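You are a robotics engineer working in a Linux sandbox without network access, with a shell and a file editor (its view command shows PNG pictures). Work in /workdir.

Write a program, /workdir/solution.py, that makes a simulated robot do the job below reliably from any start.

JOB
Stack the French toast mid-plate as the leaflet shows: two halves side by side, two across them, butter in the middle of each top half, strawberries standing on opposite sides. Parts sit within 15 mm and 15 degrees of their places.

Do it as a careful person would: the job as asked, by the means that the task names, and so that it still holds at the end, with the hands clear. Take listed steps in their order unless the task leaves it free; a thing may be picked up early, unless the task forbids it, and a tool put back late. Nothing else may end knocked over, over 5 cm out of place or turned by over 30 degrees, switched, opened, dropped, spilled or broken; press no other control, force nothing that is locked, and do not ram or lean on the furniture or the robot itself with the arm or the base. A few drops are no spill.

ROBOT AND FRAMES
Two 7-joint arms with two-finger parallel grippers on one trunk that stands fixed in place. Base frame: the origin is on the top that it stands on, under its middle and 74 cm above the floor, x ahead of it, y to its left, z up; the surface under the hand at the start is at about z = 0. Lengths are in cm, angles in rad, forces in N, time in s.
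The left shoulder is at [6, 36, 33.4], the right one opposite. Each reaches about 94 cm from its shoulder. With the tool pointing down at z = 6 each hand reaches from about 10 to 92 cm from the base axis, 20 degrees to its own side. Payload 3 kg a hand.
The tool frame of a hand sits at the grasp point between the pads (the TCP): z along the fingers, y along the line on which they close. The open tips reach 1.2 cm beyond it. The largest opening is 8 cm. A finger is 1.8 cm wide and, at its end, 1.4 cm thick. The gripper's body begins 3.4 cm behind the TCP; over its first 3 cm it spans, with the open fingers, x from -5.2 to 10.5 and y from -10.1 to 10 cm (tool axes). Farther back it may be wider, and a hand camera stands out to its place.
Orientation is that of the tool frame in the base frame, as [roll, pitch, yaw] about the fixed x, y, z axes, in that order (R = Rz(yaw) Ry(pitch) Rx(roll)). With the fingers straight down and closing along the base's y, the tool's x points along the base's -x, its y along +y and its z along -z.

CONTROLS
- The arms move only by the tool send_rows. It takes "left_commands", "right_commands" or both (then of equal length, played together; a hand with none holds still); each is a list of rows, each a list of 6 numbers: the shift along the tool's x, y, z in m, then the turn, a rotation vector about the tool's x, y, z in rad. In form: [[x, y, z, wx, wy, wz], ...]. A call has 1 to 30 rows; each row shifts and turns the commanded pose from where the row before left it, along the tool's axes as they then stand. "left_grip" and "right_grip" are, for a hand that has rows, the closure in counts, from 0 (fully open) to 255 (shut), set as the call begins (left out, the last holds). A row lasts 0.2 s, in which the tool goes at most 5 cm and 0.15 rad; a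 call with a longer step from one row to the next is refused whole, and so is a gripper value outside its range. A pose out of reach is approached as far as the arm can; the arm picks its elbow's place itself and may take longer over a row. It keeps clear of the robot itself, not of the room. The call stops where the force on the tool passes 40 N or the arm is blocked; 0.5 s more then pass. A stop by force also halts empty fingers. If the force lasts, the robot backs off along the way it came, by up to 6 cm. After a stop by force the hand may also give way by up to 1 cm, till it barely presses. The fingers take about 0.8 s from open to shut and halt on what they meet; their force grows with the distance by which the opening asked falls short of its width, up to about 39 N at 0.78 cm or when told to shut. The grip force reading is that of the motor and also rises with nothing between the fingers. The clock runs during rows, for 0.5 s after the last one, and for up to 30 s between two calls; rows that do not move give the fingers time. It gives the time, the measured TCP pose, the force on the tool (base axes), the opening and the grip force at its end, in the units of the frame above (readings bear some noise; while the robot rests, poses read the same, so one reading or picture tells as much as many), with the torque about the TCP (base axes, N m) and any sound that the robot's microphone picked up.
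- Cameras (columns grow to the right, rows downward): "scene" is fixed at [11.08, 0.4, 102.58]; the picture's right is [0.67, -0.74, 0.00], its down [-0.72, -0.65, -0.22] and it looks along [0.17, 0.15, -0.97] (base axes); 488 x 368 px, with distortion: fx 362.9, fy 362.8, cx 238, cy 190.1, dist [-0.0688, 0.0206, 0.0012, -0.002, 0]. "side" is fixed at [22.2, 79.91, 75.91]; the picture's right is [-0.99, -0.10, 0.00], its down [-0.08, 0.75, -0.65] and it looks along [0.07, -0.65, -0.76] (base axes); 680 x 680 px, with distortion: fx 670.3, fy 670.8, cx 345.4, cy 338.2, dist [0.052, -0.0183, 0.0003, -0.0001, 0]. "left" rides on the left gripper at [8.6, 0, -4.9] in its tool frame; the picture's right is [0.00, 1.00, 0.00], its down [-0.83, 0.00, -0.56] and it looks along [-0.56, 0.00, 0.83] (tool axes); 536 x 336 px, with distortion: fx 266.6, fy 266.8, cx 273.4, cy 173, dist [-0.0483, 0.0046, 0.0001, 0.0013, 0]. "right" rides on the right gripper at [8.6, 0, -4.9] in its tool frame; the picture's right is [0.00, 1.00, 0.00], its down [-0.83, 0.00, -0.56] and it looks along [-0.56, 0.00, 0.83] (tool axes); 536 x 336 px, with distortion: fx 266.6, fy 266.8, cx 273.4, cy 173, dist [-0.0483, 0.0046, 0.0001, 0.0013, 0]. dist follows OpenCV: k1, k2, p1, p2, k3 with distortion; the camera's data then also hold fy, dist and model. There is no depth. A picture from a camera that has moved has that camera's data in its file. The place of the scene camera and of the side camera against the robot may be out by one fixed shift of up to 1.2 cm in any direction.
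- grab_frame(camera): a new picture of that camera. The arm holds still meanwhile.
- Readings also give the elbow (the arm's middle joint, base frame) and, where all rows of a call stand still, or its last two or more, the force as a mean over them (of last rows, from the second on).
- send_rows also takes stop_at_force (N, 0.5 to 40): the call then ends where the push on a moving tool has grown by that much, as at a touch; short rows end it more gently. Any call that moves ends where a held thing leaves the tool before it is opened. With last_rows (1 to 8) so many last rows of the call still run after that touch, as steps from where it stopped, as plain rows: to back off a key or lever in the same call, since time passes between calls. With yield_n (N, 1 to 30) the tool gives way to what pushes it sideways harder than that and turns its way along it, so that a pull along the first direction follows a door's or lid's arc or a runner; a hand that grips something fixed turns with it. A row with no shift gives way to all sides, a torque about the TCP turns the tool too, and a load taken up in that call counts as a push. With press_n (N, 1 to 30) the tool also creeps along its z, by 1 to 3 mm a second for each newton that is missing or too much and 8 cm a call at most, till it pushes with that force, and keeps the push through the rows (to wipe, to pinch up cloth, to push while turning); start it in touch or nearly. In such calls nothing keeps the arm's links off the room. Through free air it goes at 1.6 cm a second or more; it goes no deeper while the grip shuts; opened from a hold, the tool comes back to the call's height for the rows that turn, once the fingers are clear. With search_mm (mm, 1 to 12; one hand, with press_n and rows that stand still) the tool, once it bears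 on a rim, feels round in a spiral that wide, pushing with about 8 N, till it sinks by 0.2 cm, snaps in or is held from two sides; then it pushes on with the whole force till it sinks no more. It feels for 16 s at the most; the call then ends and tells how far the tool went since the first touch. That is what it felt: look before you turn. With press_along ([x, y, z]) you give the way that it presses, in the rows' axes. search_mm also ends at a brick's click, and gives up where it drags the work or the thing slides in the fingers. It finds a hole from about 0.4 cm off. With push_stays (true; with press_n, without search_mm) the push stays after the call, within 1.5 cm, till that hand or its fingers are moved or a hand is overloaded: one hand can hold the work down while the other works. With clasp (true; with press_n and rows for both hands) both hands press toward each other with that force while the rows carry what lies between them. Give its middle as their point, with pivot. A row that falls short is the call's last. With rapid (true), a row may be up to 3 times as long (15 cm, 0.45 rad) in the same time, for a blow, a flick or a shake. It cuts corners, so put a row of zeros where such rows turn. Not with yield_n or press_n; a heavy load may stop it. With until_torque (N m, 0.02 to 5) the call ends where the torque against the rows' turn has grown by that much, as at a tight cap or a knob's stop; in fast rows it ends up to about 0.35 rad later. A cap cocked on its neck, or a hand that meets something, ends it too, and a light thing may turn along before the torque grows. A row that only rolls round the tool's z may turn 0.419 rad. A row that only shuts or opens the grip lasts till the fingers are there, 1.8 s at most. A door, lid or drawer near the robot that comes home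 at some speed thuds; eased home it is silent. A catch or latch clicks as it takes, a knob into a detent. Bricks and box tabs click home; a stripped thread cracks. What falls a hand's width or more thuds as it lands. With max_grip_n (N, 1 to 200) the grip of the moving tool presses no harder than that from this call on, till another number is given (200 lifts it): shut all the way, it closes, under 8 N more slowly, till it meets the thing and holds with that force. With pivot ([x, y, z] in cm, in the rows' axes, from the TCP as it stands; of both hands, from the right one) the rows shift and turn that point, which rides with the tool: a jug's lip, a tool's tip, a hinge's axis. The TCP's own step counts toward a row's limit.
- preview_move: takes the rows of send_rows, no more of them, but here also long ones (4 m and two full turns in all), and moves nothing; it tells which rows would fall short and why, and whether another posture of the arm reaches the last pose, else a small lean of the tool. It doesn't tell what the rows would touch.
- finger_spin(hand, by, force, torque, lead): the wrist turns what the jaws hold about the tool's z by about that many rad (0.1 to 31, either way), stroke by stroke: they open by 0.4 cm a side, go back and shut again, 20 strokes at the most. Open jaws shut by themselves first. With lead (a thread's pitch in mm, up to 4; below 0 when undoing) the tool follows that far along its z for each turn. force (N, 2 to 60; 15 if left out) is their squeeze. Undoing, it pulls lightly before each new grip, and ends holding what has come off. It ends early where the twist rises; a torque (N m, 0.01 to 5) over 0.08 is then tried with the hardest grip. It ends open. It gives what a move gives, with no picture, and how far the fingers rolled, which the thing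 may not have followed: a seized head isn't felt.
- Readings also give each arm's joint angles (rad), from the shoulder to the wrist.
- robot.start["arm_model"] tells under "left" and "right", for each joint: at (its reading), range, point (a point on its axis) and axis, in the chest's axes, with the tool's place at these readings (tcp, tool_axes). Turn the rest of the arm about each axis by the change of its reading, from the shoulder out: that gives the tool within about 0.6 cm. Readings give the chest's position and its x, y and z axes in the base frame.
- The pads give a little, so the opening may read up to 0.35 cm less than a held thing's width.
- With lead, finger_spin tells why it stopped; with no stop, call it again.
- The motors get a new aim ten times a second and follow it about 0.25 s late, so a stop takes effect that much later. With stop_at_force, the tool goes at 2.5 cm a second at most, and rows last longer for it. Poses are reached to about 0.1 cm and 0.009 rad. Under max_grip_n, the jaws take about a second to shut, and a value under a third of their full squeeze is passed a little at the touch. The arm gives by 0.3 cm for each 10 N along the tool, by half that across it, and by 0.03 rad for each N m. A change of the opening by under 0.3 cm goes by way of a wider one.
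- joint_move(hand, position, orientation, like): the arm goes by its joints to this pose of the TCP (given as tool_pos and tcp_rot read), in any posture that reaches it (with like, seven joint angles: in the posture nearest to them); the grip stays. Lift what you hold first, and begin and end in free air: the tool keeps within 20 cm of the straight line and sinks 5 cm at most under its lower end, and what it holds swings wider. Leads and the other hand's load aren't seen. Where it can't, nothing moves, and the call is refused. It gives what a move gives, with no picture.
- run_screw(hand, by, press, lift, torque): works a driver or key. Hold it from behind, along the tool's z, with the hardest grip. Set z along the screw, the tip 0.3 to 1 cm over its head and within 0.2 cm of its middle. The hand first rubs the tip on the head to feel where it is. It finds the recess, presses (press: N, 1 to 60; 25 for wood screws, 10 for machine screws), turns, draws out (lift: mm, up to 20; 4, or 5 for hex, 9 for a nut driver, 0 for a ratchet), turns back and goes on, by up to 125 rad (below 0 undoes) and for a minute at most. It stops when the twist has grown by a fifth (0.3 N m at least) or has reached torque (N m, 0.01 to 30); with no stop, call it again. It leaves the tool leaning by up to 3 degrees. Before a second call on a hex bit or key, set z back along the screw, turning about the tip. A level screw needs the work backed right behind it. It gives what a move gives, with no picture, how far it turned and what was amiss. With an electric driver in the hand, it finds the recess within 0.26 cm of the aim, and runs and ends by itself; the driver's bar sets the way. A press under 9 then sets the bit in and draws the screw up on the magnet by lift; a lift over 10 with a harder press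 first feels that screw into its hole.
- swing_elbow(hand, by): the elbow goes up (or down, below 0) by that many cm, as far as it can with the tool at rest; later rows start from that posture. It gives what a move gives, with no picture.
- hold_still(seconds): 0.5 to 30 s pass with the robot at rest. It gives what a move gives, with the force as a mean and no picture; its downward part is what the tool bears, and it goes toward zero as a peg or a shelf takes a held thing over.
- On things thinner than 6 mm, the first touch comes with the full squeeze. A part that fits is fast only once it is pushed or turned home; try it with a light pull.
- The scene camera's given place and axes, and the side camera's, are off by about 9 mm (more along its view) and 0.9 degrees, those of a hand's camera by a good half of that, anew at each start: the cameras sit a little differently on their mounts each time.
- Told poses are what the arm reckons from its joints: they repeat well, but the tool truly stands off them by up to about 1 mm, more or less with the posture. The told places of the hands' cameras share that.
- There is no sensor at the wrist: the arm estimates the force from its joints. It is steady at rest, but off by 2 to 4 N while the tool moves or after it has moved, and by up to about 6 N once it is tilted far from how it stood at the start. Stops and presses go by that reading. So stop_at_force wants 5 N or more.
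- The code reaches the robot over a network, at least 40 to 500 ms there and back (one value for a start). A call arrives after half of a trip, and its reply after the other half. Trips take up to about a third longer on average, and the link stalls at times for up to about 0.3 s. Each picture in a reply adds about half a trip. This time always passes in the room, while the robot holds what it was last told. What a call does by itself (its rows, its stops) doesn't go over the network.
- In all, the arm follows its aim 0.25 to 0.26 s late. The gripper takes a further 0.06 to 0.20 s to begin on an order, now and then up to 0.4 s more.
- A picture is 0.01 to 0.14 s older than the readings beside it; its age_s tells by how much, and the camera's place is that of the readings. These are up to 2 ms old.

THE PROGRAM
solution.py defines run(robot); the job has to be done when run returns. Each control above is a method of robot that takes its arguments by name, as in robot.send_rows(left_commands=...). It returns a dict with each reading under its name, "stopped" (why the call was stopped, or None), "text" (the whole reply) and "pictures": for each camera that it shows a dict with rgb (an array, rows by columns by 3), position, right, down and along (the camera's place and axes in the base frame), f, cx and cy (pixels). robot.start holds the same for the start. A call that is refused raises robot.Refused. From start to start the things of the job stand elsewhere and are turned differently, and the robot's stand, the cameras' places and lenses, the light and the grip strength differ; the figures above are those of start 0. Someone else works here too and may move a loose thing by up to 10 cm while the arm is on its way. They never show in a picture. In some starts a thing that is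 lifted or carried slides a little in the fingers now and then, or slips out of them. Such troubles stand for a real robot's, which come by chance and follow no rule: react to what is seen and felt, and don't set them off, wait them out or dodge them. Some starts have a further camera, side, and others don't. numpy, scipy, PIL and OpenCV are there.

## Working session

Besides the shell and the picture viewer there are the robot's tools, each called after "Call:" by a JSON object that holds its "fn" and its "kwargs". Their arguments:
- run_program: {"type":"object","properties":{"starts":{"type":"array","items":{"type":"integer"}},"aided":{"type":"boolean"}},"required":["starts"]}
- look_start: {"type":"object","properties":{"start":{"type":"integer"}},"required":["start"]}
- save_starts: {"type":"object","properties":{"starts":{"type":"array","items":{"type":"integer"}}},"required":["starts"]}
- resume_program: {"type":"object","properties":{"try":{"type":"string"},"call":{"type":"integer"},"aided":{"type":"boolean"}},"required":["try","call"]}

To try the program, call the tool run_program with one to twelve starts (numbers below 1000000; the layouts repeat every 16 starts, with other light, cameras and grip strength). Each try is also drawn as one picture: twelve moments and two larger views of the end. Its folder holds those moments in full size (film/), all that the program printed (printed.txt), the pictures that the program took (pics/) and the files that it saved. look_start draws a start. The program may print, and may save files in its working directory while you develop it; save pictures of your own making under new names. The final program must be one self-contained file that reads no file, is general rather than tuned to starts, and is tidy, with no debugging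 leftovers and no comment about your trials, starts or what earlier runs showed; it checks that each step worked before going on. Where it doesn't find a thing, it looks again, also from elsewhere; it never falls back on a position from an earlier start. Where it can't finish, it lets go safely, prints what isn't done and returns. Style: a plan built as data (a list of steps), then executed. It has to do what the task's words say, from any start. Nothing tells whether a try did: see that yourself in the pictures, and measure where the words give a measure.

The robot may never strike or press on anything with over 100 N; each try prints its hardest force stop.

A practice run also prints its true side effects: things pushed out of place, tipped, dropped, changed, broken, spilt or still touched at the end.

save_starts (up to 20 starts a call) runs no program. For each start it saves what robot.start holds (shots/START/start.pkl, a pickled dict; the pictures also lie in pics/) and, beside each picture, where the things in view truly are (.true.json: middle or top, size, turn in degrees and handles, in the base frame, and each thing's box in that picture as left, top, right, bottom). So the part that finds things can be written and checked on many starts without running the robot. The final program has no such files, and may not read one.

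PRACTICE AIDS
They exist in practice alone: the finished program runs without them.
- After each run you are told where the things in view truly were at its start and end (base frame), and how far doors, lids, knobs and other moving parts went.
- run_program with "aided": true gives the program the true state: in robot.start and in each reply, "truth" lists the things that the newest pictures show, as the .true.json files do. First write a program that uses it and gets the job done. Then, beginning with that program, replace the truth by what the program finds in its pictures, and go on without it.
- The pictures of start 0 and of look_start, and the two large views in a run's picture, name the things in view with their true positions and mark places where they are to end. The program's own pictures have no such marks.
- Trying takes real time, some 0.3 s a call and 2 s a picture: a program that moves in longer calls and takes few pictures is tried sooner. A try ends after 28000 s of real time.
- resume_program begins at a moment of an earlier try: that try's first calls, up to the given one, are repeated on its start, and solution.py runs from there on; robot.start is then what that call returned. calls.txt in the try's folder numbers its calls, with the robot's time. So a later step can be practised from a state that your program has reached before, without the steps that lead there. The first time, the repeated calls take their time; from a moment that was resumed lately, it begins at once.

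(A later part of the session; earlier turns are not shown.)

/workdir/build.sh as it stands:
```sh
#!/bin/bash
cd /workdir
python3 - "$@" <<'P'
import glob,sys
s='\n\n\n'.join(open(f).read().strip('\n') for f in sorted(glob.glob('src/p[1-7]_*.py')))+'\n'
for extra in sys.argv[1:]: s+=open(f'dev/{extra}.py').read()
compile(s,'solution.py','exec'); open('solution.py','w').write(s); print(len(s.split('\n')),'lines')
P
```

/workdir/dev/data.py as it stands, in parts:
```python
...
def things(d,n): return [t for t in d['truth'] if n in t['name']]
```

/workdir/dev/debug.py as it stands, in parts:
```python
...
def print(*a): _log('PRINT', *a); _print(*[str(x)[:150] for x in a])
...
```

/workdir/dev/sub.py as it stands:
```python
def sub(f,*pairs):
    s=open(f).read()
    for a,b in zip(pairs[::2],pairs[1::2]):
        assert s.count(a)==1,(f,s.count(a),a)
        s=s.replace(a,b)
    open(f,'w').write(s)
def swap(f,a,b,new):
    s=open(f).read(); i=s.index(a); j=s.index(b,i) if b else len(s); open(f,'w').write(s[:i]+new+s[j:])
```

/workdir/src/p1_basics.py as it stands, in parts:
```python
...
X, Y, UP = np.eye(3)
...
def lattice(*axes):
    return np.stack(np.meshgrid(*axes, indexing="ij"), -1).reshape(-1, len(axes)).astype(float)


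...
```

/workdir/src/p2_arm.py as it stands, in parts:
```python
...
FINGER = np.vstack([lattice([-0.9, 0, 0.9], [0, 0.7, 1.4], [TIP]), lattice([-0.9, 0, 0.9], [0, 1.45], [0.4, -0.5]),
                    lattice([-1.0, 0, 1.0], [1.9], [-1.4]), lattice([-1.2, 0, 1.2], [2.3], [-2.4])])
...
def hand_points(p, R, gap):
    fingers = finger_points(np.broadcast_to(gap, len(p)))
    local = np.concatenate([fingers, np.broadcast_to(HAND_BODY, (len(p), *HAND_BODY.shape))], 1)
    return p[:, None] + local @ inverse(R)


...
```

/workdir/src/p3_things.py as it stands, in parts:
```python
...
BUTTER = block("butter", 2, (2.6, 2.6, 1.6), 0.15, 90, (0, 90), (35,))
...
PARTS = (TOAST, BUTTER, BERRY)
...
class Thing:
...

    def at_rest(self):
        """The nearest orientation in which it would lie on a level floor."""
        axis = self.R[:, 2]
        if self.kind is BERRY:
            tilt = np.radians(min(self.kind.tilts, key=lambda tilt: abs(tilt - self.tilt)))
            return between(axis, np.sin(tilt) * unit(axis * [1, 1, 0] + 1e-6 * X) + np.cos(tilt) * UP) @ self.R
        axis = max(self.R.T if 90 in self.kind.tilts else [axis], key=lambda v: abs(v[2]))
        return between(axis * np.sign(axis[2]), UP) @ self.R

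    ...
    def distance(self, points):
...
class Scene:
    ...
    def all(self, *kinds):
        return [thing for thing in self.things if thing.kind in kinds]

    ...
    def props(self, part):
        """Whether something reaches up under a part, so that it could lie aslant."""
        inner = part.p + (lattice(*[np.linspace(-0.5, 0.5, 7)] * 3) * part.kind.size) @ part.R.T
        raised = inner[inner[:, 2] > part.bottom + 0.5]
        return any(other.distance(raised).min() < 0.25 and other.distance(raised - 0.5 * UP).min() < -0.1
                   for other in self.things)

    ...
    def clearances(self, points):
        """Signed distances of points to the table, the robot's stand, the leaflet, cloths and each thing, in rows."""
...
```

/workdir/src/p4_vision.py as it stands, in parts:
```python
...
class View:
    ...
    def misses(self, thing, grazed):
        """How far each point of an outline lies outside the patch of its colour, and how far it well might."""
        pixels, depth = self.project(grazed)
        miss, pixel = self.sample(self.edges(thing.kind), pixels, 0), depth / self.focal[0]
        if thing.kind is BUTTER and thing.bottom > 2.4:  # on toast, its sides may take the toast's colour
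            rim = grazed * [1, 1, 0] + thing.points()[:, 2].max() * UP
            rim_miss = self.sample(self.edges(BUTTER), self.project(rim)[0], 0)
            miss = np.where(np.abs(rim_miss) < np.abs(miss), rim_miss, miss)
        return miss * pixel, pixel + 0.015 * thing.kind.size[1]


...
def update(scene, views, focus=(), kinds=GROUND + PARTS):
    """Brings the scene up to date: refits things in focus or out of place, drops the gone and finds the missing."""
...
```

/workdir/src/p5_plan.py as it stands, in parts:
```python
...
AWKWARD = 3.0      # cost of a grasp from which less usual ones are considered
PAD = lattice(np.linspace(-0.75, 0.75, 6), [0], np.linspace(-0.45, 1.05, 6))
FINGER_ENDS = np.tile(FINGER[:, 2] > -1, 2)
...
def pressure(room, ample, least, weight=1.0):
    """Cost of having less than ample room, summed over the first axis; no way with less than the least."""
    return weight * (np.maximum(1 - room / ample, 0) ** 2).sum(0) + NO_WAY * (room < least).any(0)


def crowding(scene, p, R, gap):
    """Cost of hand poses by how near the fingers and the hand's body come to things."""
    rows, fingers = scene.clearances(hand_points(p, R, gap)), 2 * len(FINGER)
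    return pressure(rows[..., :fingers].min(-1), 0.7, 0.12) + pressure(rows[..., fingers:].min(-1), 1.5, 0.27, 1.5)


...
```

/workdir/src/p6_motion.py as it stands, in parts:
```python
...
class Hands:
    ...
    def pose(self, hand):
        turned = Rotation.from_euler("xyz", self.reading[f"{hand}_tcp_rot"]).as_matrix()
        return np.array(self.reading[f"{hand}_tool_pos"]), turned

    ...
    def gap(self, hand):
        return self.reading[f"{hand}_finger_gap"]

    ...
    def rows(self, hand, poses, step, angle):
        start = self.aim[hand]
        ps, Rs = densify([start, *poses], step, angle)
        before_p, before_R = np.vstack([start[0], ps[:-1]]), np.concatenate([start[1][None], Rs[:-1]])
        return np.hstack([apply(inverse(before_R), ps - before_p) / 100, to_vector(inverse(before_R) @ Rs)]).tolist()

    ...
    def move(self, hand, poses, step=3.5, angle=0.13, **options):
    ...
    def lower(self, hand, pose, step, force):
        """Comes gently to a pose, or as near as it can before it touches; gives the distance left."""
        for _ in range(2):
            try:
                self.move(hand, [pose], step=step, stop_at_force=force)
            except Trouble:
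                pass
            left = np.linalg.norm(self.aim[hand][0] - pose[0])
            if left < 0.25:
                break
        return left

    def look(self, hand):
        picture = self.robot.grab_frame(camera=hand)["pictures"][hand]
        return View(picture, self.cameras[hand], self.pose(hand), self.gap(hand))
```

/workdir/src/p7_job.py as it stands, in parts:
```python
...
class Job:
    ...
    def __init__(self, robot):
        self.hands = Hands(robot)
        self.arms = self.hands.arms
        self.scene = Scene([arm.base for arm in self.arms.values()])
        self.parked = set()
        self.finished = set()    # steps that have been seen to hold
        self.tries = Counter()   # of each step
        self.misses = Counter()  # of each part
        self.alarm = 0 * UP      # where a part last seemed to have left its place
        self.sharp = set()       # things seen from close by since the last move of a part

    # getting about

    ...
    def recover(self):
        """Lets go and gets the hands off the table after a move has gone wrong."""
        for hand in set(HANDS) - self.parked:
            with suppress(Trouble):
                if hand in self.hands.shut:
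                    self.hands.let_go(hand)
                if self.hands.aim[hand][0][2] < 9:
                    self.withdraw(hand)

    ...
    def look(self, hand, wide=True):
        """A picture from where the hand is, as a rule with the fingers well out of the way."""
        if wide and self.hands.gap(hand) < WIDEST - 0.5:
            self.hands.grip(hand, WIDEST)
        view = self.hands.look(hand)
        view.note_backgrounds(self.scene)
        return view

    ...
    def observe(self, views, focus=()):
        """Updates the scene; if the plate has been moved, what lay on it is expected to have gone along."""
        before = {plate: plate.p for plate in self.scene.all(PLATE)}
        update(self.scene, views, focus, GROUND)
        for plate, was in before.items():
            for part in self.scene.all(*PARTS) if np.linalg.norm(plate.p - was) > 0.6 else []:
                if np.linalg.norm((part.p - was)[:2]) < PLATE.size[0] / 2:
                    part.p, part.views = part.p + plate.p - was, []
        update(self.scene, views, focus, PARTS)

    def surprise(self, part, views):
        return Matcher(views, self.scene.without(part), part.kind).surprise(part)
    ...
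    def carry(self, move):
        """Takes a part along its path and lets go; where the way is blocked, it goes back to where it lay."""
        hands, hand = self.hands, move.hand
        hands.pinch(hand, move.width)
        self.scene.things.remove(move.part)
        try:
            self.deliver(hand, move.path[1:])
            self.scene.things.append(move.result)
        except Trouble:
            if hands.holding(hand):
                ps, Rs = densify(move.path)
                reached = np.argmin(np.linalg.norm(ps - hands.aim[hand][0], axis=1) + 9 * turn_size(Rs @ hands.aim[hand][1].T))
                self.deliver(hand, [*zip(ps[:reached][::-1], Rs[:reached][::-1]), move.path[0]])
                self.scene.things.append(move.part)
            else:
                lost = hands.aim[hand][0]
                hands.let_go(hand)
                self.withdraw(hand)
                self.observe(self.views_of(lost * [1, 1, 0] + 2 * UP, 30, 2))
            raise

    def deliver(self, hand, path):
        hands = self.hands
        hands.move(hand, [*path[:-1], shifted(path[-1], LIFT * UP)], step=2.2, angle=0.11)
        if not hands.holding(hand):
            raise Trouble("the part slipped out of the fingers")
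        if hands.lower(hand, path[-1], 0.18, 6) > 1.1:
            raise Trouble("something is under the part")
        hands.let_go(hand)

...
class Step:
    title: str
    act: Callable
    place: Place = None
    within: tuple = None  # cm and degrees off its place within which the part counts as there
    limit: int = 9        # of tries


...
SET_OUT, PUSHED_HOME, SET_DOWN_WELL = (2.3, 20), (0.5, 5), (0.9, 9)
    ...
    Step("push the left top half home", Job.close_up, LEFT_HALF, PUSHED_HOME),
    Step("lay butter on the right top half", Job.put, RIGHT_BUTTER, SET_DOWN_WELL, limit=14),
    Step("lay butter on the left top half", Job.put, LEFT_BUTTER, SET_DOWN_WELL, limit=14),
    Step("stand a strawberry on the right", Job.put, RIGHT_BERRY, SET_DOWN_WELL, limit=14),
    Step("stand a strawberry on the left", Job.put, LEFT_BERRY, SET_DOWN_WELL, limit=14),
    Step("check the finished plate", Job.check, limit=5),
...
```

```bash
cd /workdir && cat dev/debug.py && cat dev/sub.py && cat dev/bt_run.sh dev/t_mem.py && sed -n 118,135p src/p5_plan.py
```

```text
# ======== development logging
import pickle as _pk, time as _tm, traceback as _tb
np.set_printoptions(precision=2, suppress=True, linewidth=220)
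def _log(*a): open('log.txt', 'a').write(' '.join(map(str, a)).replace('np.float64','') + '\n')
_print = print
def print(*a): _log('PRINT', *a); _print(*[str(x)[:150] for x in a])
_D = dict(views=[], obs=[], truth=[], n=0, job=None)
_NM = {PLATE: 'plate', PAN: 'skillet', BOARD: 'board', TOAST: 'toast', BUTTER: 'butter', BERRY: 'straw'}
def _yl(R): return f'y{(np.degrees(np.arctan2(R[1,1],R[0,1]))+90)%360-180:.0f} l{np.degrees(np.arcsin(R[2,0])):.0f}'
def _th(t):
    s = f'{t.kind.name[:6]} {t.p} yaw {t.yaw:.0f} tilt {t.tilt:.0f} d {t.doubt:.2f}'
    ts = [g for g in _D['truth'] if _NM[t.kind] in g['name']]
    if ts and t.kind is not PAN:
        g = min(ts, key=lambda g: np.linalg.norm(g['centre'] - t.p)); sy = t.kind.symmetry
        s += f"  ERR {t.p - g['centre']} dyaw {((t.yaw - g['yaw'] + sy / 2) % sy - sy / 2) if sy else 0:.0f} ttilt {g['tilt']:.0f}"
    return s
class _R:
    def __init__(s, r): s.r = r; s.start = r.start; s.Refused = r.Refused
    def __getattr__(s, name):
        def f(**k):
            _D['n'] += 1
            try: r = getattr(s.r, name)(**k)
            except s.Refused as e: _log('   #', _D['n'], name, 'REFUSED', e); raise
            if name == 'grab_frame':
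                _D['pic'] = r['pictures'][k['camera']]; _D['truth'] = _D['truth'][-0:] if 'truth' not in r else [g for g in _D['truth'] if g.get('n', 0) > _D['n'] - 8 and not any(h['name'] == g['name'] and np.linalg.norm(np.subtract(h['centre'], g['centre'])) < 2.2 for h in r['truth'])] + [dict(g, n=_D['n']) for g in r['truth']]
            elif name == 'preview_move':
                if 'fall short' in r['text']: _log('   #', _D['n'], 'preview', r['text'][:200].replace('\n', ' '))
            else:
                h = k.get('hand') or ('left' if 'left_commands' in k else 'right'); R = Rotation.from_euler('xyz', r[h + '_tcp_rot']).as_matrix()
                _log('   #', _D['n'], f"t{r['clock']:.0f}", name[:5], h[0], len(k.get(h + '_commands', [])), {a: b for a, b in k.items() if a.endswith('grip') or a.startswith('stop')} or '', np.array(r[h + '_tool_pos']), _yl(R), 'F', np.array(r[h + '_force']), 'gap', r[h + '_finger_gap'], 'sq', r[h + '_grip_force'], 'STOP ' + r['stopped'] if r['stopped'] else '', *[l for l in r['text'].split('\n') if 'sound' in l or 'heard' in l])
            return r
        return f
def _wrap(cls, name, before=None, after=None):
    f = getattr(cls, name)
    def g(self, *a, **k):
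        st = before(self, *a, **k) if before else None
        r = f(self, *a, **k)
        if after: after(self, st, r, *a, **k)
        return r
    setattr(cls, name, g)
def _look(self, st, v, hand):
    v.n = len(_D['views']); _D['views'].append(dict(hand=hand, pic=_D['pic'], pose=self.pose(hand), gap=self.gap(hand), truth=list(_D['truth']), call=_D['n'])); _log('   view', v.n, hand, 'call', _D['n'])
_wrap(Hands, 'look', None, _look)
def _snap(sc): return [(t.kind.name, t.p.copy(), t.R.copy(), [v.n for v in t.views]) for t in sc.things]
_update = update
def update(scene, views, focus=(), kinds=GROUND + PARTS):
    was = {t: (t.p.copy(), t.R.copy()) for t in scene.things}; t0 = _tm.process_time()
    _D['obs'].append(dict(things=_snap(scene), views=[v.n for v in views], focus=[i for i, t in enumerate(scene.things) if t in focus], kinds=[k.name for k in kinds]))
    _update(scene, views, focus, kinds); _D['obs'][-1]['after'] = _snap(scene)
    for t in scene.things:
        if t not in was or t in focus and t.kind in kinds or np.abs(was[t][0] - t.p).max() > 1e-6: _log('  obs', len(_D['obs']) - 1, 'NEW' if t not in was else 'fit' if t in focus else 'DENIED', _th(t), '' if t not in was else f'moved {np.linalg.norm(was[t][0] - t.p):.2f}')
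    for t in was:
        if t not in scene.things: _log('  obs', len(_D['obs']) - 1, 'GONE', _th(t))
_sur = Job.surprise
def _den(self, thing, views):
    r = _sur(self, thing, views); M = Matcher(views, self.scene.without(thing), thing.kind)
    t = M.fit(thing, UNMOVED, (3, 2, 1), True, thing); m, _, u = M.evidence(t, True)
    _log('  SURPRISE' if r > ODD else '   # surprise', _tb.extract_stack()[-2].name, f'{r:.2f}', [v.n for v in views], 'seen', len(m), 'unseen', u, 'bad', (np.abs(m) > 2.5).sum(), 'shift', t.p - thing.p, _th(thing))
    return r
Job.surprise = _den
for _n in ('carry', 'push'):
    _wrap(Job, _n, lambda s, m, n=_n: _log(' ', n.upper(), m.hand, m.part.kind.name, m.part.p, _yl(m.path[0][1]), f'gap {m.gap:.1f}/{m.width or 0:.2f}', '->', m.result.p, _yl(m.path[-1][1]), 'tcp', m.path[0][0], m.path[-1][0]))
_next = next_step
def next_step(job):
    _D['job'] = job; s = _next(job); _log('STEP', s and s.title, job.tries[s], f'cpu {_tm.process_time():.0f} wall {_tm.time() - _D["t0"]:.0f}'); return s
_init = Trouble.__init__
def _ti(self, *a): _init(self, *a); _log('  TROUBLE', *a)
Trouble.__init__ = _ti
_run = run
def run(robot):
    _D['t0'] = _tm.time()
    try: _run(_R(robot))
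    except BaseException: _log(_tb.format_exc()); raise
    finally:
        j = _D['job']
        for t in j.scene.things: _log('END', _th(t))
        _log('END cpu', round(_tm.process_time()), 'wall', round(_tm.time() - _D['t0']), 'calls', _D['n'], 'pics', len(_D['views']))
        _pk.dump(dict(views=_D['views'], obs=_D['obs'], cams={h: (c.mount, c.tint) for h, c in j.hands.cameras.items()}, clutter=j.scene.clutter), open('run.pkl', 'wb'))
def sub(f,*pairs):
    s=open(f).read()
    for a,b in zip(pairs[::2],pairs[1::2]):
        assert s.count(a)==1,(f,s.count(a),a)
        s=s.replace(a,b)
    open(f,'w').write(s)
def swap(f,a,b,new):
    s=open(f).read(); i=s.index(a); j=s.index(b,i) if b else len(s); open(f,'w').write(s[:i]+new+s[j:])
cd /workdir; (python3 dev/bt_eval.py 0 & python3 dev/bt_eval.py 1; wait) | sort
python3 - <<'Q'
import pickle,numpy as np,sys; sys.path.insert(0,'dev')
from mont import mont
a,b=(pickle.load(open(f'/tmp/bt{i}.pkl','rb')) for i in (0,1)); R=np.array([r[2:] for r in a[0]+b[0]],float); F=R[~np.isnan(R[:,2])]
np.set_printoptions(precision=2,suppress=True); q=[50,90,97,100]
print(len(R),len(F),'surprise',np.percentile(R[:,1],q),'doubt',np.percentile(F[:,2],q),'yaw',np.percentile(abs(F[:,3]),q),'dp',np.percentile(F[:,4],q))
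if a[1]+b[1]: mont((a[1]+b[1])[:35],7,1)
Q
import resource,sys
exec(open('dev/t_plan.py').read().split("if __name__")[0])
rss=lambda: resource.getrusage(resource.RUSAGE_SELF).ru_maxrss//1024
sc,arms=load(int(sys.argv[1])); print('loaded',rss(),'MB')
for t in sc.all(BUTTER,BERRY): t0=time.time(); g=grasps(sc,arms,t); print(t.kind.name,t.p,len(g),round(g[0].cost,2) if g else None,rss(),'MB',f'{time.time()-t0:.1f}s')

    @property
    def pose(self):
        return self.p, self.R


def closing_yaws(part):
    """Yaws of the tool at which level fingers would meet the part squarely, each with a cost for how askew."""
    if part.kind is BERRY and part.upright:
        return [(yaw, 0.0) for yaw in range(0, 360, 15)]
    if part.kind is BERRY:
        across = np.degrees(np.arctan2(part.R[1, 2], part.R[0, 2]))
        return [(across + side + off, 0.025 * abs(off)) for side in (0, 180) for off in (-30, -12, 0, 12, 30)]
    axes = [part.R[:, 1]] if part.kind is TOAST and abs(part.R[2, 1]) < 0.7 else part.R.T[1 * (part.kind is TOAST):]
    sides = [(90, 0.0), (270, 0.0)] + [(135, 1.5), (315, 1.5)] * (part.kind is BUTTER and bool(part.upright))
    return [(np.degrees(np.arctan2(axis[1], axis[0])) + side, 2 * abs(axis[2]) + cost)
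            for axis in axes if abs(axis[2]) < 0.7 for side, cost in sides]
```

```bash
cd /workdir && grep -h -i "lower\|stopped" runs/02[0-2]_*/log.txt | cut -c1-200 | awk '{$1="";print}' | sed 's/[0-9.-]\+/#/g' | sort | uniq -c | sort -rn | head -20
```

```text
     25  stopped in row # (left hand): the force on the tool changed by as much as was asked; the commanded pose now lies on the row's line, as far along as the tool got
      7  stopped in row # (right hand): the force on the tool changed by as much as was asked; the commanded pose now lies on the row's line, as far along as the tool got
      4  stopped in row # (right hand): the held thing left the tool; the commanded pose is now the measured one
      4  Setback in the step 'set down the left top half': stopped in row # (right hand): the held thing left the tool; the commanded pose is now the measured one
      4  # t# send_ l # {'stop_at_force': #} [# # #] y# l# F [# # #] gap # sq # STOP stopped in row # (left hand): the force on the tool changed by as much as was asked; th
      3  stopped in row # (left hand): the held thing left the tool; the commanded pose is now the measured one
      3  # t# send_ l # {'stop_at_force': #} [# # #] y# l# F [# # #] gap # sq # STOP stopped in row # (left hand): the force on the tool changed by as much as was asked;
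      2  # t# send_ r # {'stop_at_force': #} [# # #] y# l# F [# # #] gap # sq # STOP stopped in row # (right hand): the force on the tool changed by as much as was asked; th
      2  # t# send_ r # [# # #] y# l# F [ # # #] gap # sq # STOP stopped in row # (right hand): the held thing left the tool; the commanded pose is now the measured one
      2  # t# send_ l # {'stop_at_force': #} [# # #] y# l# F [# # #] gap # sq # STOP stopped in row # (left hand): the force on the tool changed by as much as was asked; t
      2  # t# send_ l # {'stop_at_force': #} [ # # #] y# l# F [# # #] gap # sq # STOP stopped in row # (left hand): the force on the tool changed by as much as was asked; t
      2  # t# send_ l # [# # #] y# l# F [# # #] gap # sq # STOP stopped in row # (left hand): the held thing left the tool; the commanded pose is now the measured one
      1  Setback in the step 'set down the near bottom half': stopped in row # (left hand): the held thing left the tool; the commanded pose is now the measured one
      1  Setback in the step 'set down the far bottom half': stopped in row # (left hand): the held thing left the tool; the commanded pose is now the measured one
      1  Could not set down the far bottom half: stopped in row # (left hand): the held thing left the tool; the commanded pose is now the measured one
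      1  # t# send_ r # {'stop_at_force': #} [# # #] y# l# F [# # #] gap # sq # STOP stopped in row # (right hand): the force on the tool changed by as much as was asked
      1  # t# send_ r # {'stop_at_force': #} [# # #] y# l# F [ # # #] gap # sq # STOP stopped in row # (right hand): the force on the tool changed by as much as was asked; the
      1  # t# send_ r # {'stop_at_force': #} [# # #] y# l# F [ # # #] gap # sq # STOP stopped in row # (right hand): the force on the tool changed by as much as was asked; t
      1  # t# send_ r # {'stop_at_force': #} [# # #] y# l# F [ # # #] gap # sq # STOP stopped in row # (right hand): the force on the tool changed by as much as was asked;
      1  # t# send_ r # {'stop_at_force': #} [ # # #] y# l# F [# # #] gap # sq # STOP stopped in row # (right hand): the force on the tool changed by as much as was ask
```

```bash
cd /workdir && python3 - <<'E'
import glob,re
n=0
for f in sorted(glob.glob('runs/01[5-9]_*/log.txt')+glob.glob('runs/02*/log.txt')):
    L=open(f).read().split('\n')
    last=None
    for i,l in enumerate(L):
        if 'CARRY' in l or 'PUSH' in l: last=l
        if 'stop_at_force' in l: n+=1
        if 'STOP' in l and 'as much as' in l:
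            nxt=[x for x in L[i+1:i+5] if x.startswith('   #') and 'send' in x][:1]
            g=lambda x:re.sub(r'\s+',' ',re.sub(r'STOP.*','STOP',x))[2:].replace("'stop_at_force'",'saf')
            print(f[5:-8], re.sub(r'\s+',' ',last)[:22], last[last.index('tcp'):]); print('    ',g(l)); print('    ',g(nxt[0]) if nxt else '')
print(n)
E
```

```text
015_start2  CARRY left toast half tcp [36.49 50.62  2.2 ] [36.15 14.24  2.28]
      88 t160 send_ l 15 {saf: 6} [36.04 14.25 2.27] y-90 l-0 F [-1.3 -0.3 2. ] gap 4.76 sq 4.1 STOP
      89 t161 send_ l 1 {'left_grip': 84} [36.04 14.25 2.27] y-90 l-0 F [-1.2 -0.6 2. ] gap 5.34 sq 0.1 
015_start5  CARRY right toast hal tcp [34.38 37.32  2.2 ] [31.33 12.47  4.48]
      191 t377 send_ r 14 {saf: 6} [31.36 12.51 4.77] y-0 l0 F [-1.9 -1. -0.5] gap 4.72 sq 5.6 STOP
      192 t378 send_ r 2 {saf: 6} [31.36 12.5 4.69] y-0 l0 F [-0.7 -0.6 3.1] gap 4.72 sq 5.3 
015_start6  CARRY left toast half tcp [34.16 22.04  2.2 ] [28.28 -1.56  2.28]
      56 t108 send_ l 14 {saf: 6} [28.28 -1.55 2.68] y-90 l0 F [ 0.8 -1.8 1.2] gap 4.7 sq 5.5 STOP
      57 t109 send_ l 3 {saf: 6} [28.34 -1.56 2.63] y-90 l-0 F [ 1.3 -1.1 2. ] gap 4.7 sq 5.1 STOP
015_start6  CARRY left toast half tcp [34.16 22.04  2.2 ] [28.28 -1.56  2.28]
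      57 t109 send_ l 3 {saf: 6} [28.34 -1.56 2.63] y-90 l-0 F [ 1.3 -1.1 2. ] gap 4.7 sq 5.1 STOP
      58 t110 send_ l 1 {'left_grip': 86} [28.26 -1.55 2.64] y-90 l-0 F [ 0.7 -1. 2.7] gap 5.31 sq 0.1 
015_start6  CARRY right butter [  tcp [ 32.14 -39.99   2.17] [ 35.   -49.67   1.9 ]
      324 t594 send_ r 15 {saf: 6} [ 35.06 -49.62 1.93] y90 l-30 F [2.2 2.1 2.5] gap 2.46 sq 6.1 STOP
      325 t595 send_ r 1 {'right_grip': 157} [ 35.06 -49.62 1.92] y90 l-30 F [1.9 2.7 2.3] gap 3.04 sq 0.1 
016_start1  CARRY left toast half tcp [42.33 35.15  2.2 ] [26.75  4.13  2.28]
      56 t88 send_ l 15 {saf: 6} [26.73 4.12 2.28] y-90 l-0 F [0.1 0.4 1.4] gap 4.74 sq 4.4 STOP
      58 t91 send_ l 1 {'left_grip': 85} [26.73 4.11 2.28] y-90 l-0 F [0.4 0.4 1.8] gap 5.34 sq 0.1 
016_start12  CARRY left toast half tcp [28.61 12.75  2.2 ] [ 35.41 -16.4    2.28]
      83 t141 send_ l 14 {saf: 6} [ 35.49 -16.38 2.95] y-90 l-0 F [ 0.3 -0.3 0.2] gap 4.7 sq 5.5 STOP
      85 t145 send_ l 4 {saf: 6} [ 35.47 -16.41 2.93] y-90 l0 F [ 1.1 -1.6 0.7] gap 4.7 sq 5.5 STOP
016_start12  CARRY left toast half tcp [28.61 12.75  2.2 ] [ 35.41 -16.4    2.28]
      85 t145 send_ l 4 {saf: 6} [ 35.47 -16.41 2.93] y-90 l0 F [ 1.1 -1.6 0.7] gap 4.7 sq 5.5 STOP
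      87 t148 send_ l 1 {'left_grip': 86} [ 35.48 -16.4 2.93] y-90 l0 F [ 0.7 -1.1 0.6] gap 5.31 sq 0.0 
016_start12  CARRY left toast half tcp [42.19 15.03  2.2 ] [ 31.76 -20.05   4.48]
      163 t255 send_ l 15 {saf: 6} [ 31.72 -19.97 5.35] y-180 l0 F [-0.4 -0.3 1.1] gap 4.74 sq 4.3 STOP
      165 t258 send_ l 5 {saf: 6} [ 31.73 -20. 5.34] y-180 l0 F [-0.7 0.9 1.8] gap 4.74 sq 4.1 STOP
016_start12  CARRY left toast half tcp [42.19 15.03  2.2 ] [ 31.76 -20.05   4.48]
      165 t258 send_ l 5 {saf: 6} [ 31.73 -20. 5.34] y-180 l0 F [-0.7 0.9 1.8] gap 4.74 sq 4.1 STOP
      167 t262 send_ l 1 {'left_grip': 85} [ 31.73 -20. 5.33] y-180 l0 F [-0.7 0.2 0.1] gap 5.31 sq 0.0 
016_start13  CARRY right toast hal tcp [15.59 13.03  2.09] [ 32.89 -12.43   4.87]
      210 t351 send_ r 15 {saf: 6} [ 32.84 -12.4 4.93] y-0 l8 F [-1.5 -0.6 1.9] gap 4.75 sq 4.2 STOP
      212 t354 send_ r 1 {'right_grip': 84} [ 32.85 -12.4 4.94] y-0 l8 F [-1.3 -0.1 1. ] gap 5.35 sq 0.1 
016_start4  CARRY left toast half tcp [42.15 35.    2.2 ] [23.41  5.46  2.28]
      56 t91 send_ l 14 {saf: 6} [23.52 5.4 2.25] y-90 l0 F [-2.3 0.2 1.3] gap 4.73 sq 5.3 STOP
      58 t95 send_ l 1 {'left_grip': 85} [23.48 5.5 2.24] y-90 l0 F [-2.2 0.3 0.4] gap 5.48 sq 0.1 
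016_start4  CARRY left toast half tcp [35.33 26.93  2.2 ] [30.71  5.46  2.28]
      111 t174 send_ l 14 {saf: 6} [30.76 5.47 2.49] y-90 l0 F [-1.1 -1.2 0.5] gap 4.75 sq 3.5 STOP
      113 t177 send_ l 1 {'left_grip': 84} [30.78 5.47 2.49] y-90 l-0 F [-0.8 -1. -0.1] gap 5.37 sq 0.1 
016_start4  CARRY left toast half tcp [36.55 40.71  2.59] [27.15  1.81  4.87]
      189 t282 send_ l 14 {saf: 6} [27.26 1.87 5.49] y0 l8 F [-2.4 -0.8 1.1] gap 4.73 sq 3.9 STOP
      191 t286 send_ l 4 {saf: 6} [27.18 1.83 5.48] y0 l8 F [-1.4 -1. -1.4] gap 4.73 sq 4.3 STOP
016_start4  CARRY left toast half tcp [36.55 40.71  2.59] [27.15  1.81  4.87]
      191 t286 send_ l 4 {saf: 6} [27.18 1.83 5.48] y0 l8 F [-1.4 -1. -1.4] gap 4.73 sq 4.3 STOP
      193 t289 send_ l 1 {'left_grip': 85} [27.18 1.83 5.47] y-0 l8 F [-1.1 -0.7 -0.5] gap 5.32 sq 0.0 
019_start10  CARRY left toast half tcp [28.79 42.88  2.61] [30.7  16.51  4.89]
      202 t386 send_ l 15 {saf: 6} [30.7 16.56 4.84] y180 l-24 F [ 0.4 -0.3 3.4] gap 4.75 sq 3.1 STOP
      204 t390 send_ l 1 {'left_grip': 84} [30.7 16.56 4.84] y180 l-23 F [ 0.7 -0.3 2.7] gap 5.35 sq 0.0 
020_start102  CARRY right strawberr tcp [ 35.88 -19.97   1.59] [31.92 -9.42  2.17]
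      368 t583 send_ r 14 {saf: 6} [31.93 -9.5 2.11] y-88 l8 F [ 0.5 -1.4 -0.1] gap 3.08 sq 5.4 STOP
      370 t587 send_ r 1 {'right_grip': 138} [31.94 -9.49 2.11] y-88 l8 F [ 0.6 -1.2 -0.3] gap 3.65 sq 0.0 
020_start97  CARRY left toast half tcp [42.27 35.17  2.2 ] [26.78  4.2   2.28]
      57 t88 send_ l 15 {saf: 6} [26.88 4.27 2.33] y-90 l0 F [-0.5 -0.4 2.4] gap 4.72 sq 5.3 STOP
      59 t91 send_ l 1 {'left_grip': 85} [26.79 4.23 2.31] y-90 l0 F [-0.2 -0.6 1.4] gap 5.32 sq 0.1 
020_start97  CARRY left strawberry tcp [ 32.18 -19.36   2.79] [30.44 -3.69  2.17]
      369 t551 send_ l 14 {saf: 6} [30.44 -3.83 2.12] y-89 l8 F [-0.7 0.1 2.6] gap 3.08 sq 5.0 STOP
      371 t554 send_ l 1 {'left_grip': 138} [30.44 -3.82 2.11] y-89 l8 F [-0.7 0. 1.2] gap 3.67 sq 0.0 
020_start99  CARRY left toast half tcp [42.09 44.99  2.2 ] [26.23 11.16  2.28]
      57 t99 send_ l 15 {saf: 6} [26.25 11.16 2.63] y-90 l-0 F [ 0.8 -0.2 2. ] gap 4.71 sq 6.2 STOP
      59 t102 send_ l 2 {saf: 6} [26.25 11.15 2.61] y-90 l0 F [0.8 0.5 1. ] gap 4.71 sq 6.1 STOP
020_start99  CARRY left toast half tcp [42.09 44.99  2.2 ] [26.23 11.16  2.28]
      59 t102 send_ l 2 {saf: 6} [26.25 11.15 2.61] y-90 l0 F [0.8 0.5 1. ] gap 4.71 sq 6.1 STOP
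      61 t106 send_ l 1 {'left_grip': 86} [26.26 11.14 2.62] y-90 l-0 F [0.5 0.2 2.3] gap 5.3 sq 0.0 
021_start101  CARRY left toast half tcp [41.95 44.89  2.59] [27.58 15.94  2.67]
      56 t114 send_ l 15 {saf: 6} [27.61 16.02 2.63] y-90 l8 F [-1.1 -1.1 -0.2] gap 4.71 sq 5.5 STOP
      58 t118 send_ l 1 {'left_grip': 86} [27.61 16.02 2.63] y-90 l8 F [-1.6 -1.4 -0.4] gap 5.3 sq 0.0 
021_start104  CARRY left toast half tcp [42.14 45.05  2.2 ] [28.25 13.52  2.28]
      57 t102 send_ l 15 {saf: 6} [28.24 13.58 2.89] y-90 l-0 F [ 1.3 -0.7 0.2] gap 4.75 sq 3.4 STOP
      59 t106 send_ l 4 {saf: 6} [28.22 13.56 2.85] y-90 l-0 F [1. 0.5 0.3] gap 4.75 sq 4.2 STOP
021_start104  CARRY left toast half tcp [42.14 45.05  2.2 ] [28.25 13.52  2.28]
      59 t106 send_ l 4 {saf: 6} [28.22 13.56 2.85] y-90 l-0 F [1. 0.5 0.3] gap 4.75 sq 4.2 STOP
      61 t109 send_ l 1 {'left_grip': 84} [28.23 13.56 2.86] y-90 l-0 F [2.1 0.3 0.5] gap 5.36 sq 0.0 
021_start104  CARRY left toast half tcp [28.75 42.87  2.61] [32.14 17.17  4.89]
      231 t380 send_ l 15 {saf: 6} [32.17 17.17 5.43] y180 l-24 F [-1.5 0.1 -0.3] gap 4.75 sq 3.5 STOP
      233 t383 send_ l 4 {saf: 6} [32.16 17.17 5.19] y180 l-24 F [-0.1 -1.6 -0.6] gap 4.75 sq 3.0 STOP
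021_start104  CARRY left toast half tcp [28.75 42.87  2.61] [32.14 17.17  4.89]
      233 t383 send_ l 4 {saf: 6} [32.16 17.17 5.19] y180 l-24 F [-0.1 -1.6 -0.6] gap 4.75 sq 3.0 STOP
      235 t387 send_ l 1 {'left_grip': 84} [32.17 17.17 5.2 ] y180 l-24 F [ 0.3 -0.1 -1. ] gap 5.36 sq 0.1 
021_start111  CARRY left strawberry tcp [ 14.51 -23.     1.59] [32.69 21.03  2.17]
      413 t718 send_ l 14 {saf: 6} [32.63 21.11 2.12] y-91 l-8 F [2.7 0.4 1.3] gap 3.04 sq 7.0 STOP
      415 t721 send_ l 1 {'left_grip': 139} [32.63 21.11 2.12] y-91 l-8 F [ 1.5 -0.8 -1.3] gap 3.64 sq 0.0 
022_start20009  CARRY left toast half tcp [34.18 22.05  2.2 ] [28.53  0.31  2.28]
      56 t87 send_ l 15 {saf: 6} [28.6 0.31 2.3 ] y-90 l0 F [2. 0.4 3.8] gap 4.76 sq 4.2 STOP
      58 t90 send_ l 1 {'left_grip': 84} [28.6 0.31 2.3 ] y-90 l0 F [2. 0.6 3.9] gap 5.36 sq 0.1 
022_start20009  CARRY left strawberry tcp [ 24.56 -20.58   2.79] [32.19 -7.57  2.17]
      391 t604 send_ l 14 {saf: 6} [32.15 -7.63 2.12] y-86 l8 F [0.4 0.6 3.5] gap 3.1 sq 3.1 STOP
      393 t608 send_ l 1 {'left_grip': 137} [32.16 -7.64 2.11] y-86 l8 F [0.6 0.9 3.3] gap 3.7 sq 0.1 
022_start31244  CARRY left toast half tcp [28.54 12.66  2.2 ] [ 35.4  -16.53   2.28]
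      85 t144 send_ l 14 {saf: 6} [ 35.38 -16.5 2.63] y-90 l-0 F [1. 0.2 0.4] gap 4.67 sq 6.5 STOP
      87 t148 send_ l 2 {saf: 6} [ 35.4 -16.52 2.6 ] y-90 l-0 F [0.7 0.2 0.2] gap 4.67 sq 6.2 STOP
022_start31244  CARRY left toast half tcp [28.54 12.66  2.2 ] [ 35.4  -16.53   2.28]
      87 t148 send_ l 2 {saf: 6} [ 35.4 -16.52 2.6 ] y-90 l-0 F [0.7 0.2 0.2] gap 4.67 sq 6.2 STOP
      89 t151 send_ l 1 {'left_grip': 87} [ 35.4 -16.53 2.6 ] y-90 l0 F [ 1.5 -0.2 0.8] gap 5.28 sq 0.0 
022_start31244  CARRY right butter [  tcp [ 17.69 -52.29   1.73] [ 31.75 -18.47   6.71]
      281 t431 send_ r 14 {saf: 6} [ 31.77 -18.42 6.92] y90 l45 F [-0.5 0.1 1.1] gap 2.43 sq 5.0 STOP
      283 t435 send_ r 1 {'right_grip': 158} [ 31.77 -18.42 6.91] y90 l45 F [-0.7 -0.2 1.6] gap 2.81 sq 0.0 
022_start31244  CARRY left strawberry tcp [20.01 -2.33  2.15] [22.24  0.25  1.85]
      417 t765 send_ l 14 {saf: 6} [22.23 0.23 1.91] y-150 l50 F [1.3 0.2 0. ] gap 3.12 sq 5.4 STOP
      419 t768 send_ l 1 {'left_grip': 136} [22.22 0.23 1.9 ] y-150 l50 F [ 0.4 -0.4 -1.2] gap 3.7 sq 0.1 
022_start345606  CARRY right butter [  tcp [ 36.44 -43.26   1.85] [31.97 -4.13  6.83]
      341 t546 send_ r 14 {saf: 6} [32.03 -4.15 8.24] y0 l0 F [-0.5 -0.2 0.5] gap 2.49 sq 4.3 STOP
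      343 t550 send_ r 9 {saf: 6} [31.94 -4.05 7.99] y0 l0 F [ 0.5 -1.8 3.3] gap 2.49 sq 3.5 STOP
022_start345606  CARRY right butter [  tcp [ 36.44 -43.26   1.85] [31.97 -4.13  6.83]
      343 t550 send_ r 9 {saf: 6} [31.94 -4.05 7.99] y0 l0 F [ 0.5 -1.8 3.3] gap 2.49 sq 3.5 STOP
      345 t560 send_ r 30 [ 42.24 -34.79 10.96] y-0 l-0 F [ 1.1 -0.8 1.6] gap 2.49 sq 3.8 
022_start345606  CARRY right butter [  tcp [ 36.42 -43.33   1.85] [31.97 -4.13  6.83]
      370 t621 send_ r 14 {saf: 6} [32.05 -4.07 7.99] y0 l0 F [ 1. -1. 3.9] gap 2.52 sq 3.3 STOP
      372 t625 send_ r 7 {saf: 6} [32.01 -4.11 7.66] y-0 l0 F [-0.4 -1. 1.8] gap 2.52 sq 2.8 STOP
022_start345606  CARRY right butter [  tcp [ 36.42 -43.33   1.85] [31.97 -4.13  6.83]
      372 t625 send_ r 7 {saf: 6} [32.01 -4.11 7.66] y-0 l0 F [-0.4 -1. 1.8] gap 2.52 sq 2.8 STOP
      374 t629 send_ r 1 {'right_grip': 156} [32.01 -4.09 7.61] y0 l0 F [ 0.5 -1.1 2.9] gap 3.1 sq 0.0 
022_start345606  CARRY left butter [31 tcp [31.99 -4.38  7.09] [ 27.42 -21.86   3.01]
      424 t745 send_ l 15 {saf: 6} [ 27.44 -21.93 3.88] y-60 l-16 F [-2.1 0. 1.5] gap 2.52 sq 5.7 STOP
      426 t749 send_ l 5 {saf: 6} [ 27.48 -21.89 3.77] y-60 l-16 F [-1.7 0.7 0.6] gap 2.52 sq 5.2 STOP
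022_start345606  CARRY left butter [31 tcp [31.99 -4.38  7.09] [ 27.42 -21.86   3.01]
      426 t749 send_ l 5 {saf: 6} [ 27.48 -21.89 3.77] y-60 l-16 F [-1.7 0.7 0.6] gap 2.52 sq 5.2 STOP
      428 t753 send_ l 1 {'left_grip': 156} [ 27.47 -21.91 3.79] y-60 l-16 F [-1.9 0.4 1.1] gap 3.1 sq 0.1 
022_start345606  CARRY left butter [31 tcp [31.99 -4.38  7.09] [ 27.42 -21.86   3.01]
      476 t852 send_ l 9 {saf: 7} [ 27.31 -21.25 4.04] y-152 l0 F [0. 0.2 1.9] gap 4.29 sq 0.1 STOP
      477 t853 send_ l 4 {saf: 7} [ 27.32 -21.22 4.01] y-152 l0 F [1.2 0.9 2.4] gap 4.29 sq 0.1 STOP
022_start345606  CARRY left butter [31 tcp [31.99 -4.38  7.09] [ 27.42 -21.86   3.01]
      477 t853 send_ l 4 {saf: 7} [ 27.32 -21.22 4.01] y-152 l0 F [1.2 0.9 2.4] gap 4.29 sq 0.1 STOP
      478 t855 send_ l 4 [ 27.32 -21.2 6.41] y-152 l-0 F [-0.2 0.5 -0.5] gap 4.29 sq 0.1 
022_start345606  CARRY left butter [ 2 tcp [ 28.38 -23.4    3.05] [31.97 -4.13  6.83]
      544 t980 send_ l 15 {saf: 6} [31.94 -4.14 8.07] y-90 l0 F [-0.6 0.7 2.5] gap 2.49 sq 4.9 STOP
      546 t984 send_ l 8 {saf: 6} [32.01 -4.18 7.97] y-90 l0 F [-0.2 1. 3.9] gap 2.49 sq 4.1 STOP
022_start345606  CARRY left butter [ 2 tcp [ 28.38 -23.4    3.05] [31.97 -4.13  6.83]
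      546 t984 send_ l 8 {saf: 6} [32.01 -4.18 7.97] y-90 l0 F [-0.2 1. 3.9] gap 2.49 sq 4.1 STOP
      548 t991 send_ l 22 [ 28.28 -23.32 5.41] y-63 l0 F [-0.3 0.2 0.4] gap 2.49 sq 4.6 
022_start345606  CARRY left butter [ 2 tcp [ 28.4  -23.5    3.05] [31.97 -4.13  6.83]
      577 t1047 send_ l 14 {saf: 6} [31.94 -4.29 7.96] y-90 l0 F [0.3 0.5 1.7] gap 2.52 sq 2.8 STOP
      579 t1051 send_ l 7 {saf: 6} [31.94 -4.15 7.68] y-90 l0 F [-0.6 0.3 2.2] gap 2.52 sq 3.1 STOP
022_start345606  CARRY left butter [ 2 tcp [ 28.4  -23.5    3.05] [31.97 -4.13  6.83]
      579 t1051 send_ l 7 {saf: 6} [31.94 -4.15 7.68] y-90 l0 F [-0.6 0.3 2.2] gap 2.52 sq 3.1 STOP
      581 t1054 send_ l 1 {'left_grip': 156} [31.94 -4.16 7.67] y-90 l0 F [0. 0.5 2.2] gap 3.1 sq 0.1 
022_start345606  CARRY left butter [31 tcp [31.91 -4.55  6.96] [ 27.42 -21.86   3.07]
      652 t1186 send_ l 15 {saf: 6} [ 27.49 -21.9 3.85] y-60 l-16 F [-0.7 -0.4 2.4] gap 2.52 sq 6.0 STOP
      654 t1190 send_ l 5 {saf: 6} [ 27.5 -21.89 3.82] y-60 l-16 F [-1.4 -0.6 1.7] gap 2.52 sq 2.8 STOP
022_start345606  CARRY left butter [31 tcp [31.91 -4.55  6.96] [ 27.42 -21.86   3.07]
      654 t1190 send_ l 5 {saf: 6} [ 27.5 -21.89 3.82] y-60 l-16 F [-1.4 -0.6 1.7] gap 2.52 sq 2.8 STOP
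      656 t1194 send_ l 1 {'left_grip': 155} [ 27.49 -21.89 3.81] y-60 l-16 F [-1. -0.9 1.9] gap 3.02 sq 0.1 
022_start51203  CARRY right strawberr tcp [ 15.5  -15.     1.74] [30.08  3.11  2.32]
      364 t630 send_ r 15 {saf: 6} [30.09 3.17 2.31] y-75 l32 F [-0.1 -1.5 2.9] gap 3.06 sq 5.2 STOP
      366 t633 send_ r 1 {'right_grip': 138} [30.09 3.17 2.32] y-75 l32 F [ 0.5 -2. 2.5] gap 3.67 sq 0.1 
1224
```

```bash
cd /workdir && cp -r src dev/src_v6 && python3 - <<'E'
exec(open('dev/sub.py').read())
sub('src/p5_plan.py',
'''    rows, fingers = scene.clearances(hand_points(p, R, gap)), 2 * len(FINGER)
    return pressure(rows[..., :fingers].min(-1), 0.7, 0.12) + pressure(rows[..., fingers:].min(-1), 1.5, 0.27, 1.5)
''',
'''    gap, cost = np.broadcast_to(gap, len(p)), np.zeros(len(p))
    for batch in (slice(first, first + BATCH) for first in range(0, len(p), BATCH)):
        fingers, body = np.split(scene.clearances(hand_points(p[batch], R[batch], gap[batch])), [2 * len(FINGER)], -1)
        cost[batch] = pressure(fingers.min(-1), 0.7, 0.12) + pressure(body.min(-1), 1.5, 0.27, 1.5)
    return cost
''',
'''PAD = lattice(''','''BATCH = 500        # poses judged at a time, to spare memory
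PAD = lattice(''')
swap('src/p6_motion.py','''        for _ in range(2):
            try:
                self.move(hand, [pose], step=step''','''    def look(self, hand)''','''        with suppress(Trouble):
            self.move(hand, [pose], step=step, stop_at_force=force)
        return np.linalg.norm(self.aim[hand][0] - pose[0])

''')
sub('src/p7_job.py','0.18, 6) > 1.1:','0.18, 6) > 1.0:',
'    limit: int = 9        # of tries','    limit: int = 14       # of tries',
'RIGHT_BUTTER, SET_DOWN_WELL, limit=14','RIGHT_BUTTER, SET_DOWN_WELL',
'LEFT_BUTTER, SET_DOWN_WELL, limit=14','LEFT_BUTTER, SET_DOWN_WELL',
'RIGHT_BERRY, SET_DOWN_WELL, limit=14','RIGHT_BERRY, SET_DOWN_WELL',
'LEFT_BERRY, SET_DOWN_WELL, limit=14','LEFT_BERRY, SET_DOWN_WELL')
sub('src/p3_things.py',
'''    def at_rest(self):''','''    @property
    def on_toast(self):
        return self.bottom > 2.4

    def at_rest(self):''',
'''        """Whether something reaches up under a part, so that it could lie aslant."""
''','''        """Whether something reaches up under a part on the ground, so that it could lie aslant."""
''',
'''        return any(other.distance(raised).min() < 0.25 and other.distance(raised - 0.5 * UP).min() < -0.1
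                   for other in self.things)''',
'''        return not part.on_toast and any(
            other.distance(raised).min() < 0.25 and other.distance(raised - 0.5 * UP).min() < -0.1 for other in self.things)''')
sub('src/p4_vision.py','if thing.kind is BUTTER and thing.bottom > 2.4:  # on toast, its sides may take the toast\'s colour',
 'if thing.kind is BUTTER and thing.on_toast and thing.upright:  # its sides may take the colour of the toast')
E
./build.sh && python3 dev/t_mem.py 12 && cat dev/bt_eval.py && bash dev/bt_run.sh
```

```text
1714 lines
loaded 87 MB
butter [ 14.87 -26.8    0.8 ] 471 3.96 282 MB 2.8s
butter [ 17.4 -50.9   0.8] 528 2.75 288 MB 6.1s
strawberry [ 32.08 -40.29   3.  ] 716 0.74 288 MB 0.7s
strawberry [ 24.48 -30.94   1.41] 24 1.62 288 MB 0.1s
exec(open('dev/lib.py').read())
# refits stacked butter from the pose at which it truly ended; doubt, shift, surprise per single view
B=pickle.load(open('dev/bt.pkl','rb')); last=None; res=[]; ims=[]; part=int(sys.argv[1]); names=sorted({b[0] for b in B})[part::2]
for n,k,vs,foc in B:
    if n not in names: continue
    if n!=last: r=Run(n); last=n; end=r.obs(len(r.d['obs'])-1,'after')[0]
    sc,V,_,_=r.obs(k,'after')
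    for t in sc.all(BUTTER):
        if t.p[2]<5 or not end.all(BUTTER): continue
        g=min(end.all(BUTTER),key=lambda g:np.linalg.norm(g.p-t.p))
        if np.linalg.norm(g.p-t.p)>.6: continue
        W=[w for w in V if in_sight(t,w) and np.linalg.norm(w.p-t.p)<(45 if foc else 29.6)]
        if not W: continue
        M=Matcher(W,sc.without(t),BUTTER); t0=Thing(BUTTER,g.p.copy(),np.eye(3)); s=M.surprise(t0); d=dy=dp=np.nan
        if foc and len(W)>1:
            f=M.best([t0,*M.guesses(t0.p)]); d,dy,dp=f.doubt,(f.yaw+45)%90-45,np.linalg.norm(f.p-g.p)
            if not f.upright: dy=99
        else: f=t0
        res.append((n,k,bool(foc),s,d,dy,dp))
        if s>.3 or d>.36 or abs(dy)>5:
            print(n,k,[w.n for w in W],f'sur {s:.2f} d {d:.2f} dyaw {dy:.0f} dp {dp:.2f}')
            for w in W[:2]: ims.append(zoom(w,t,[f],size=200,span=3.4)); cv2.putText(ims[-1],f'{n[:3]}_{n[9:]} v{w.n}',(3,14),0,.45,(255,255,255))
pickle.dump((res,ims),open(f'/tmp/bt{part}.pkl','wb'))
016_start3 45 [75] sur 0.31 d nan dyaw nan dp nan
020_start108 41 [68, 69, 70, 71] sur 0.18 d 0.17 dyaw -12 dp 0.28
021_start103 43 [75] sur 0.32 d nan dyaw nan dp nan
021_start103 45 [78] sur 0.41 d nan dyaw nan dp nan
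022_start91204 53 [90, 91] sur 0.50 d nan dyaw nan dp nan
022_start91204 55 [92, 93] sur 0.19 d 0.39 dyaw -4 dp 0.20
390 213 surprise [0.06 0.13 0.18 0.5 ] doubt [0.15 0.24 0.29 0.39] yaw [ 0.72  1.83  2.98 11.86] dp [0.04 0.11 0.15 0.28]
```

```bash
cd /workdir && python3 - <<'E'
exec(open('dev/sub.py').read())
sub('src/p7_job.py',
'''        self.sharp = set()       # things seen from close by since the last move of a part
''','''        self.sharp = set()       # things seen from close by since the last move of a part
        self.laid = set()        # parts that have been set down
''',
'''        update(self.scene, views, focus, PARTS)

''','''        known = self.scene.all(BUTTER)
        update(self.scene, views, focus, PARTS)
        self.trust_butter(known)

    def trust_butter(self, known):
        """Glare can hide butter that was laid on the toast, so it counts as gone only once it turns up nearby."""
        for pat in known:
            now = self.scene.all(BUTTER)
            strays = [other for other in now if other not in known and np.linalg.norm(other.p - pat.p) < 14]
            if pat in self.laid and pat.on_toast and pat not in now and not strays and len(now) < BUTTER.count:
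                self.scene.things.append(pat)

''',
'''            self.scene.things.append(move.result)
        except''','''            self.scene.things.append(move.result)
            self.laid.add(move.result)
        except''')
E
./build.sh debug
```

```text
1806 lines
```

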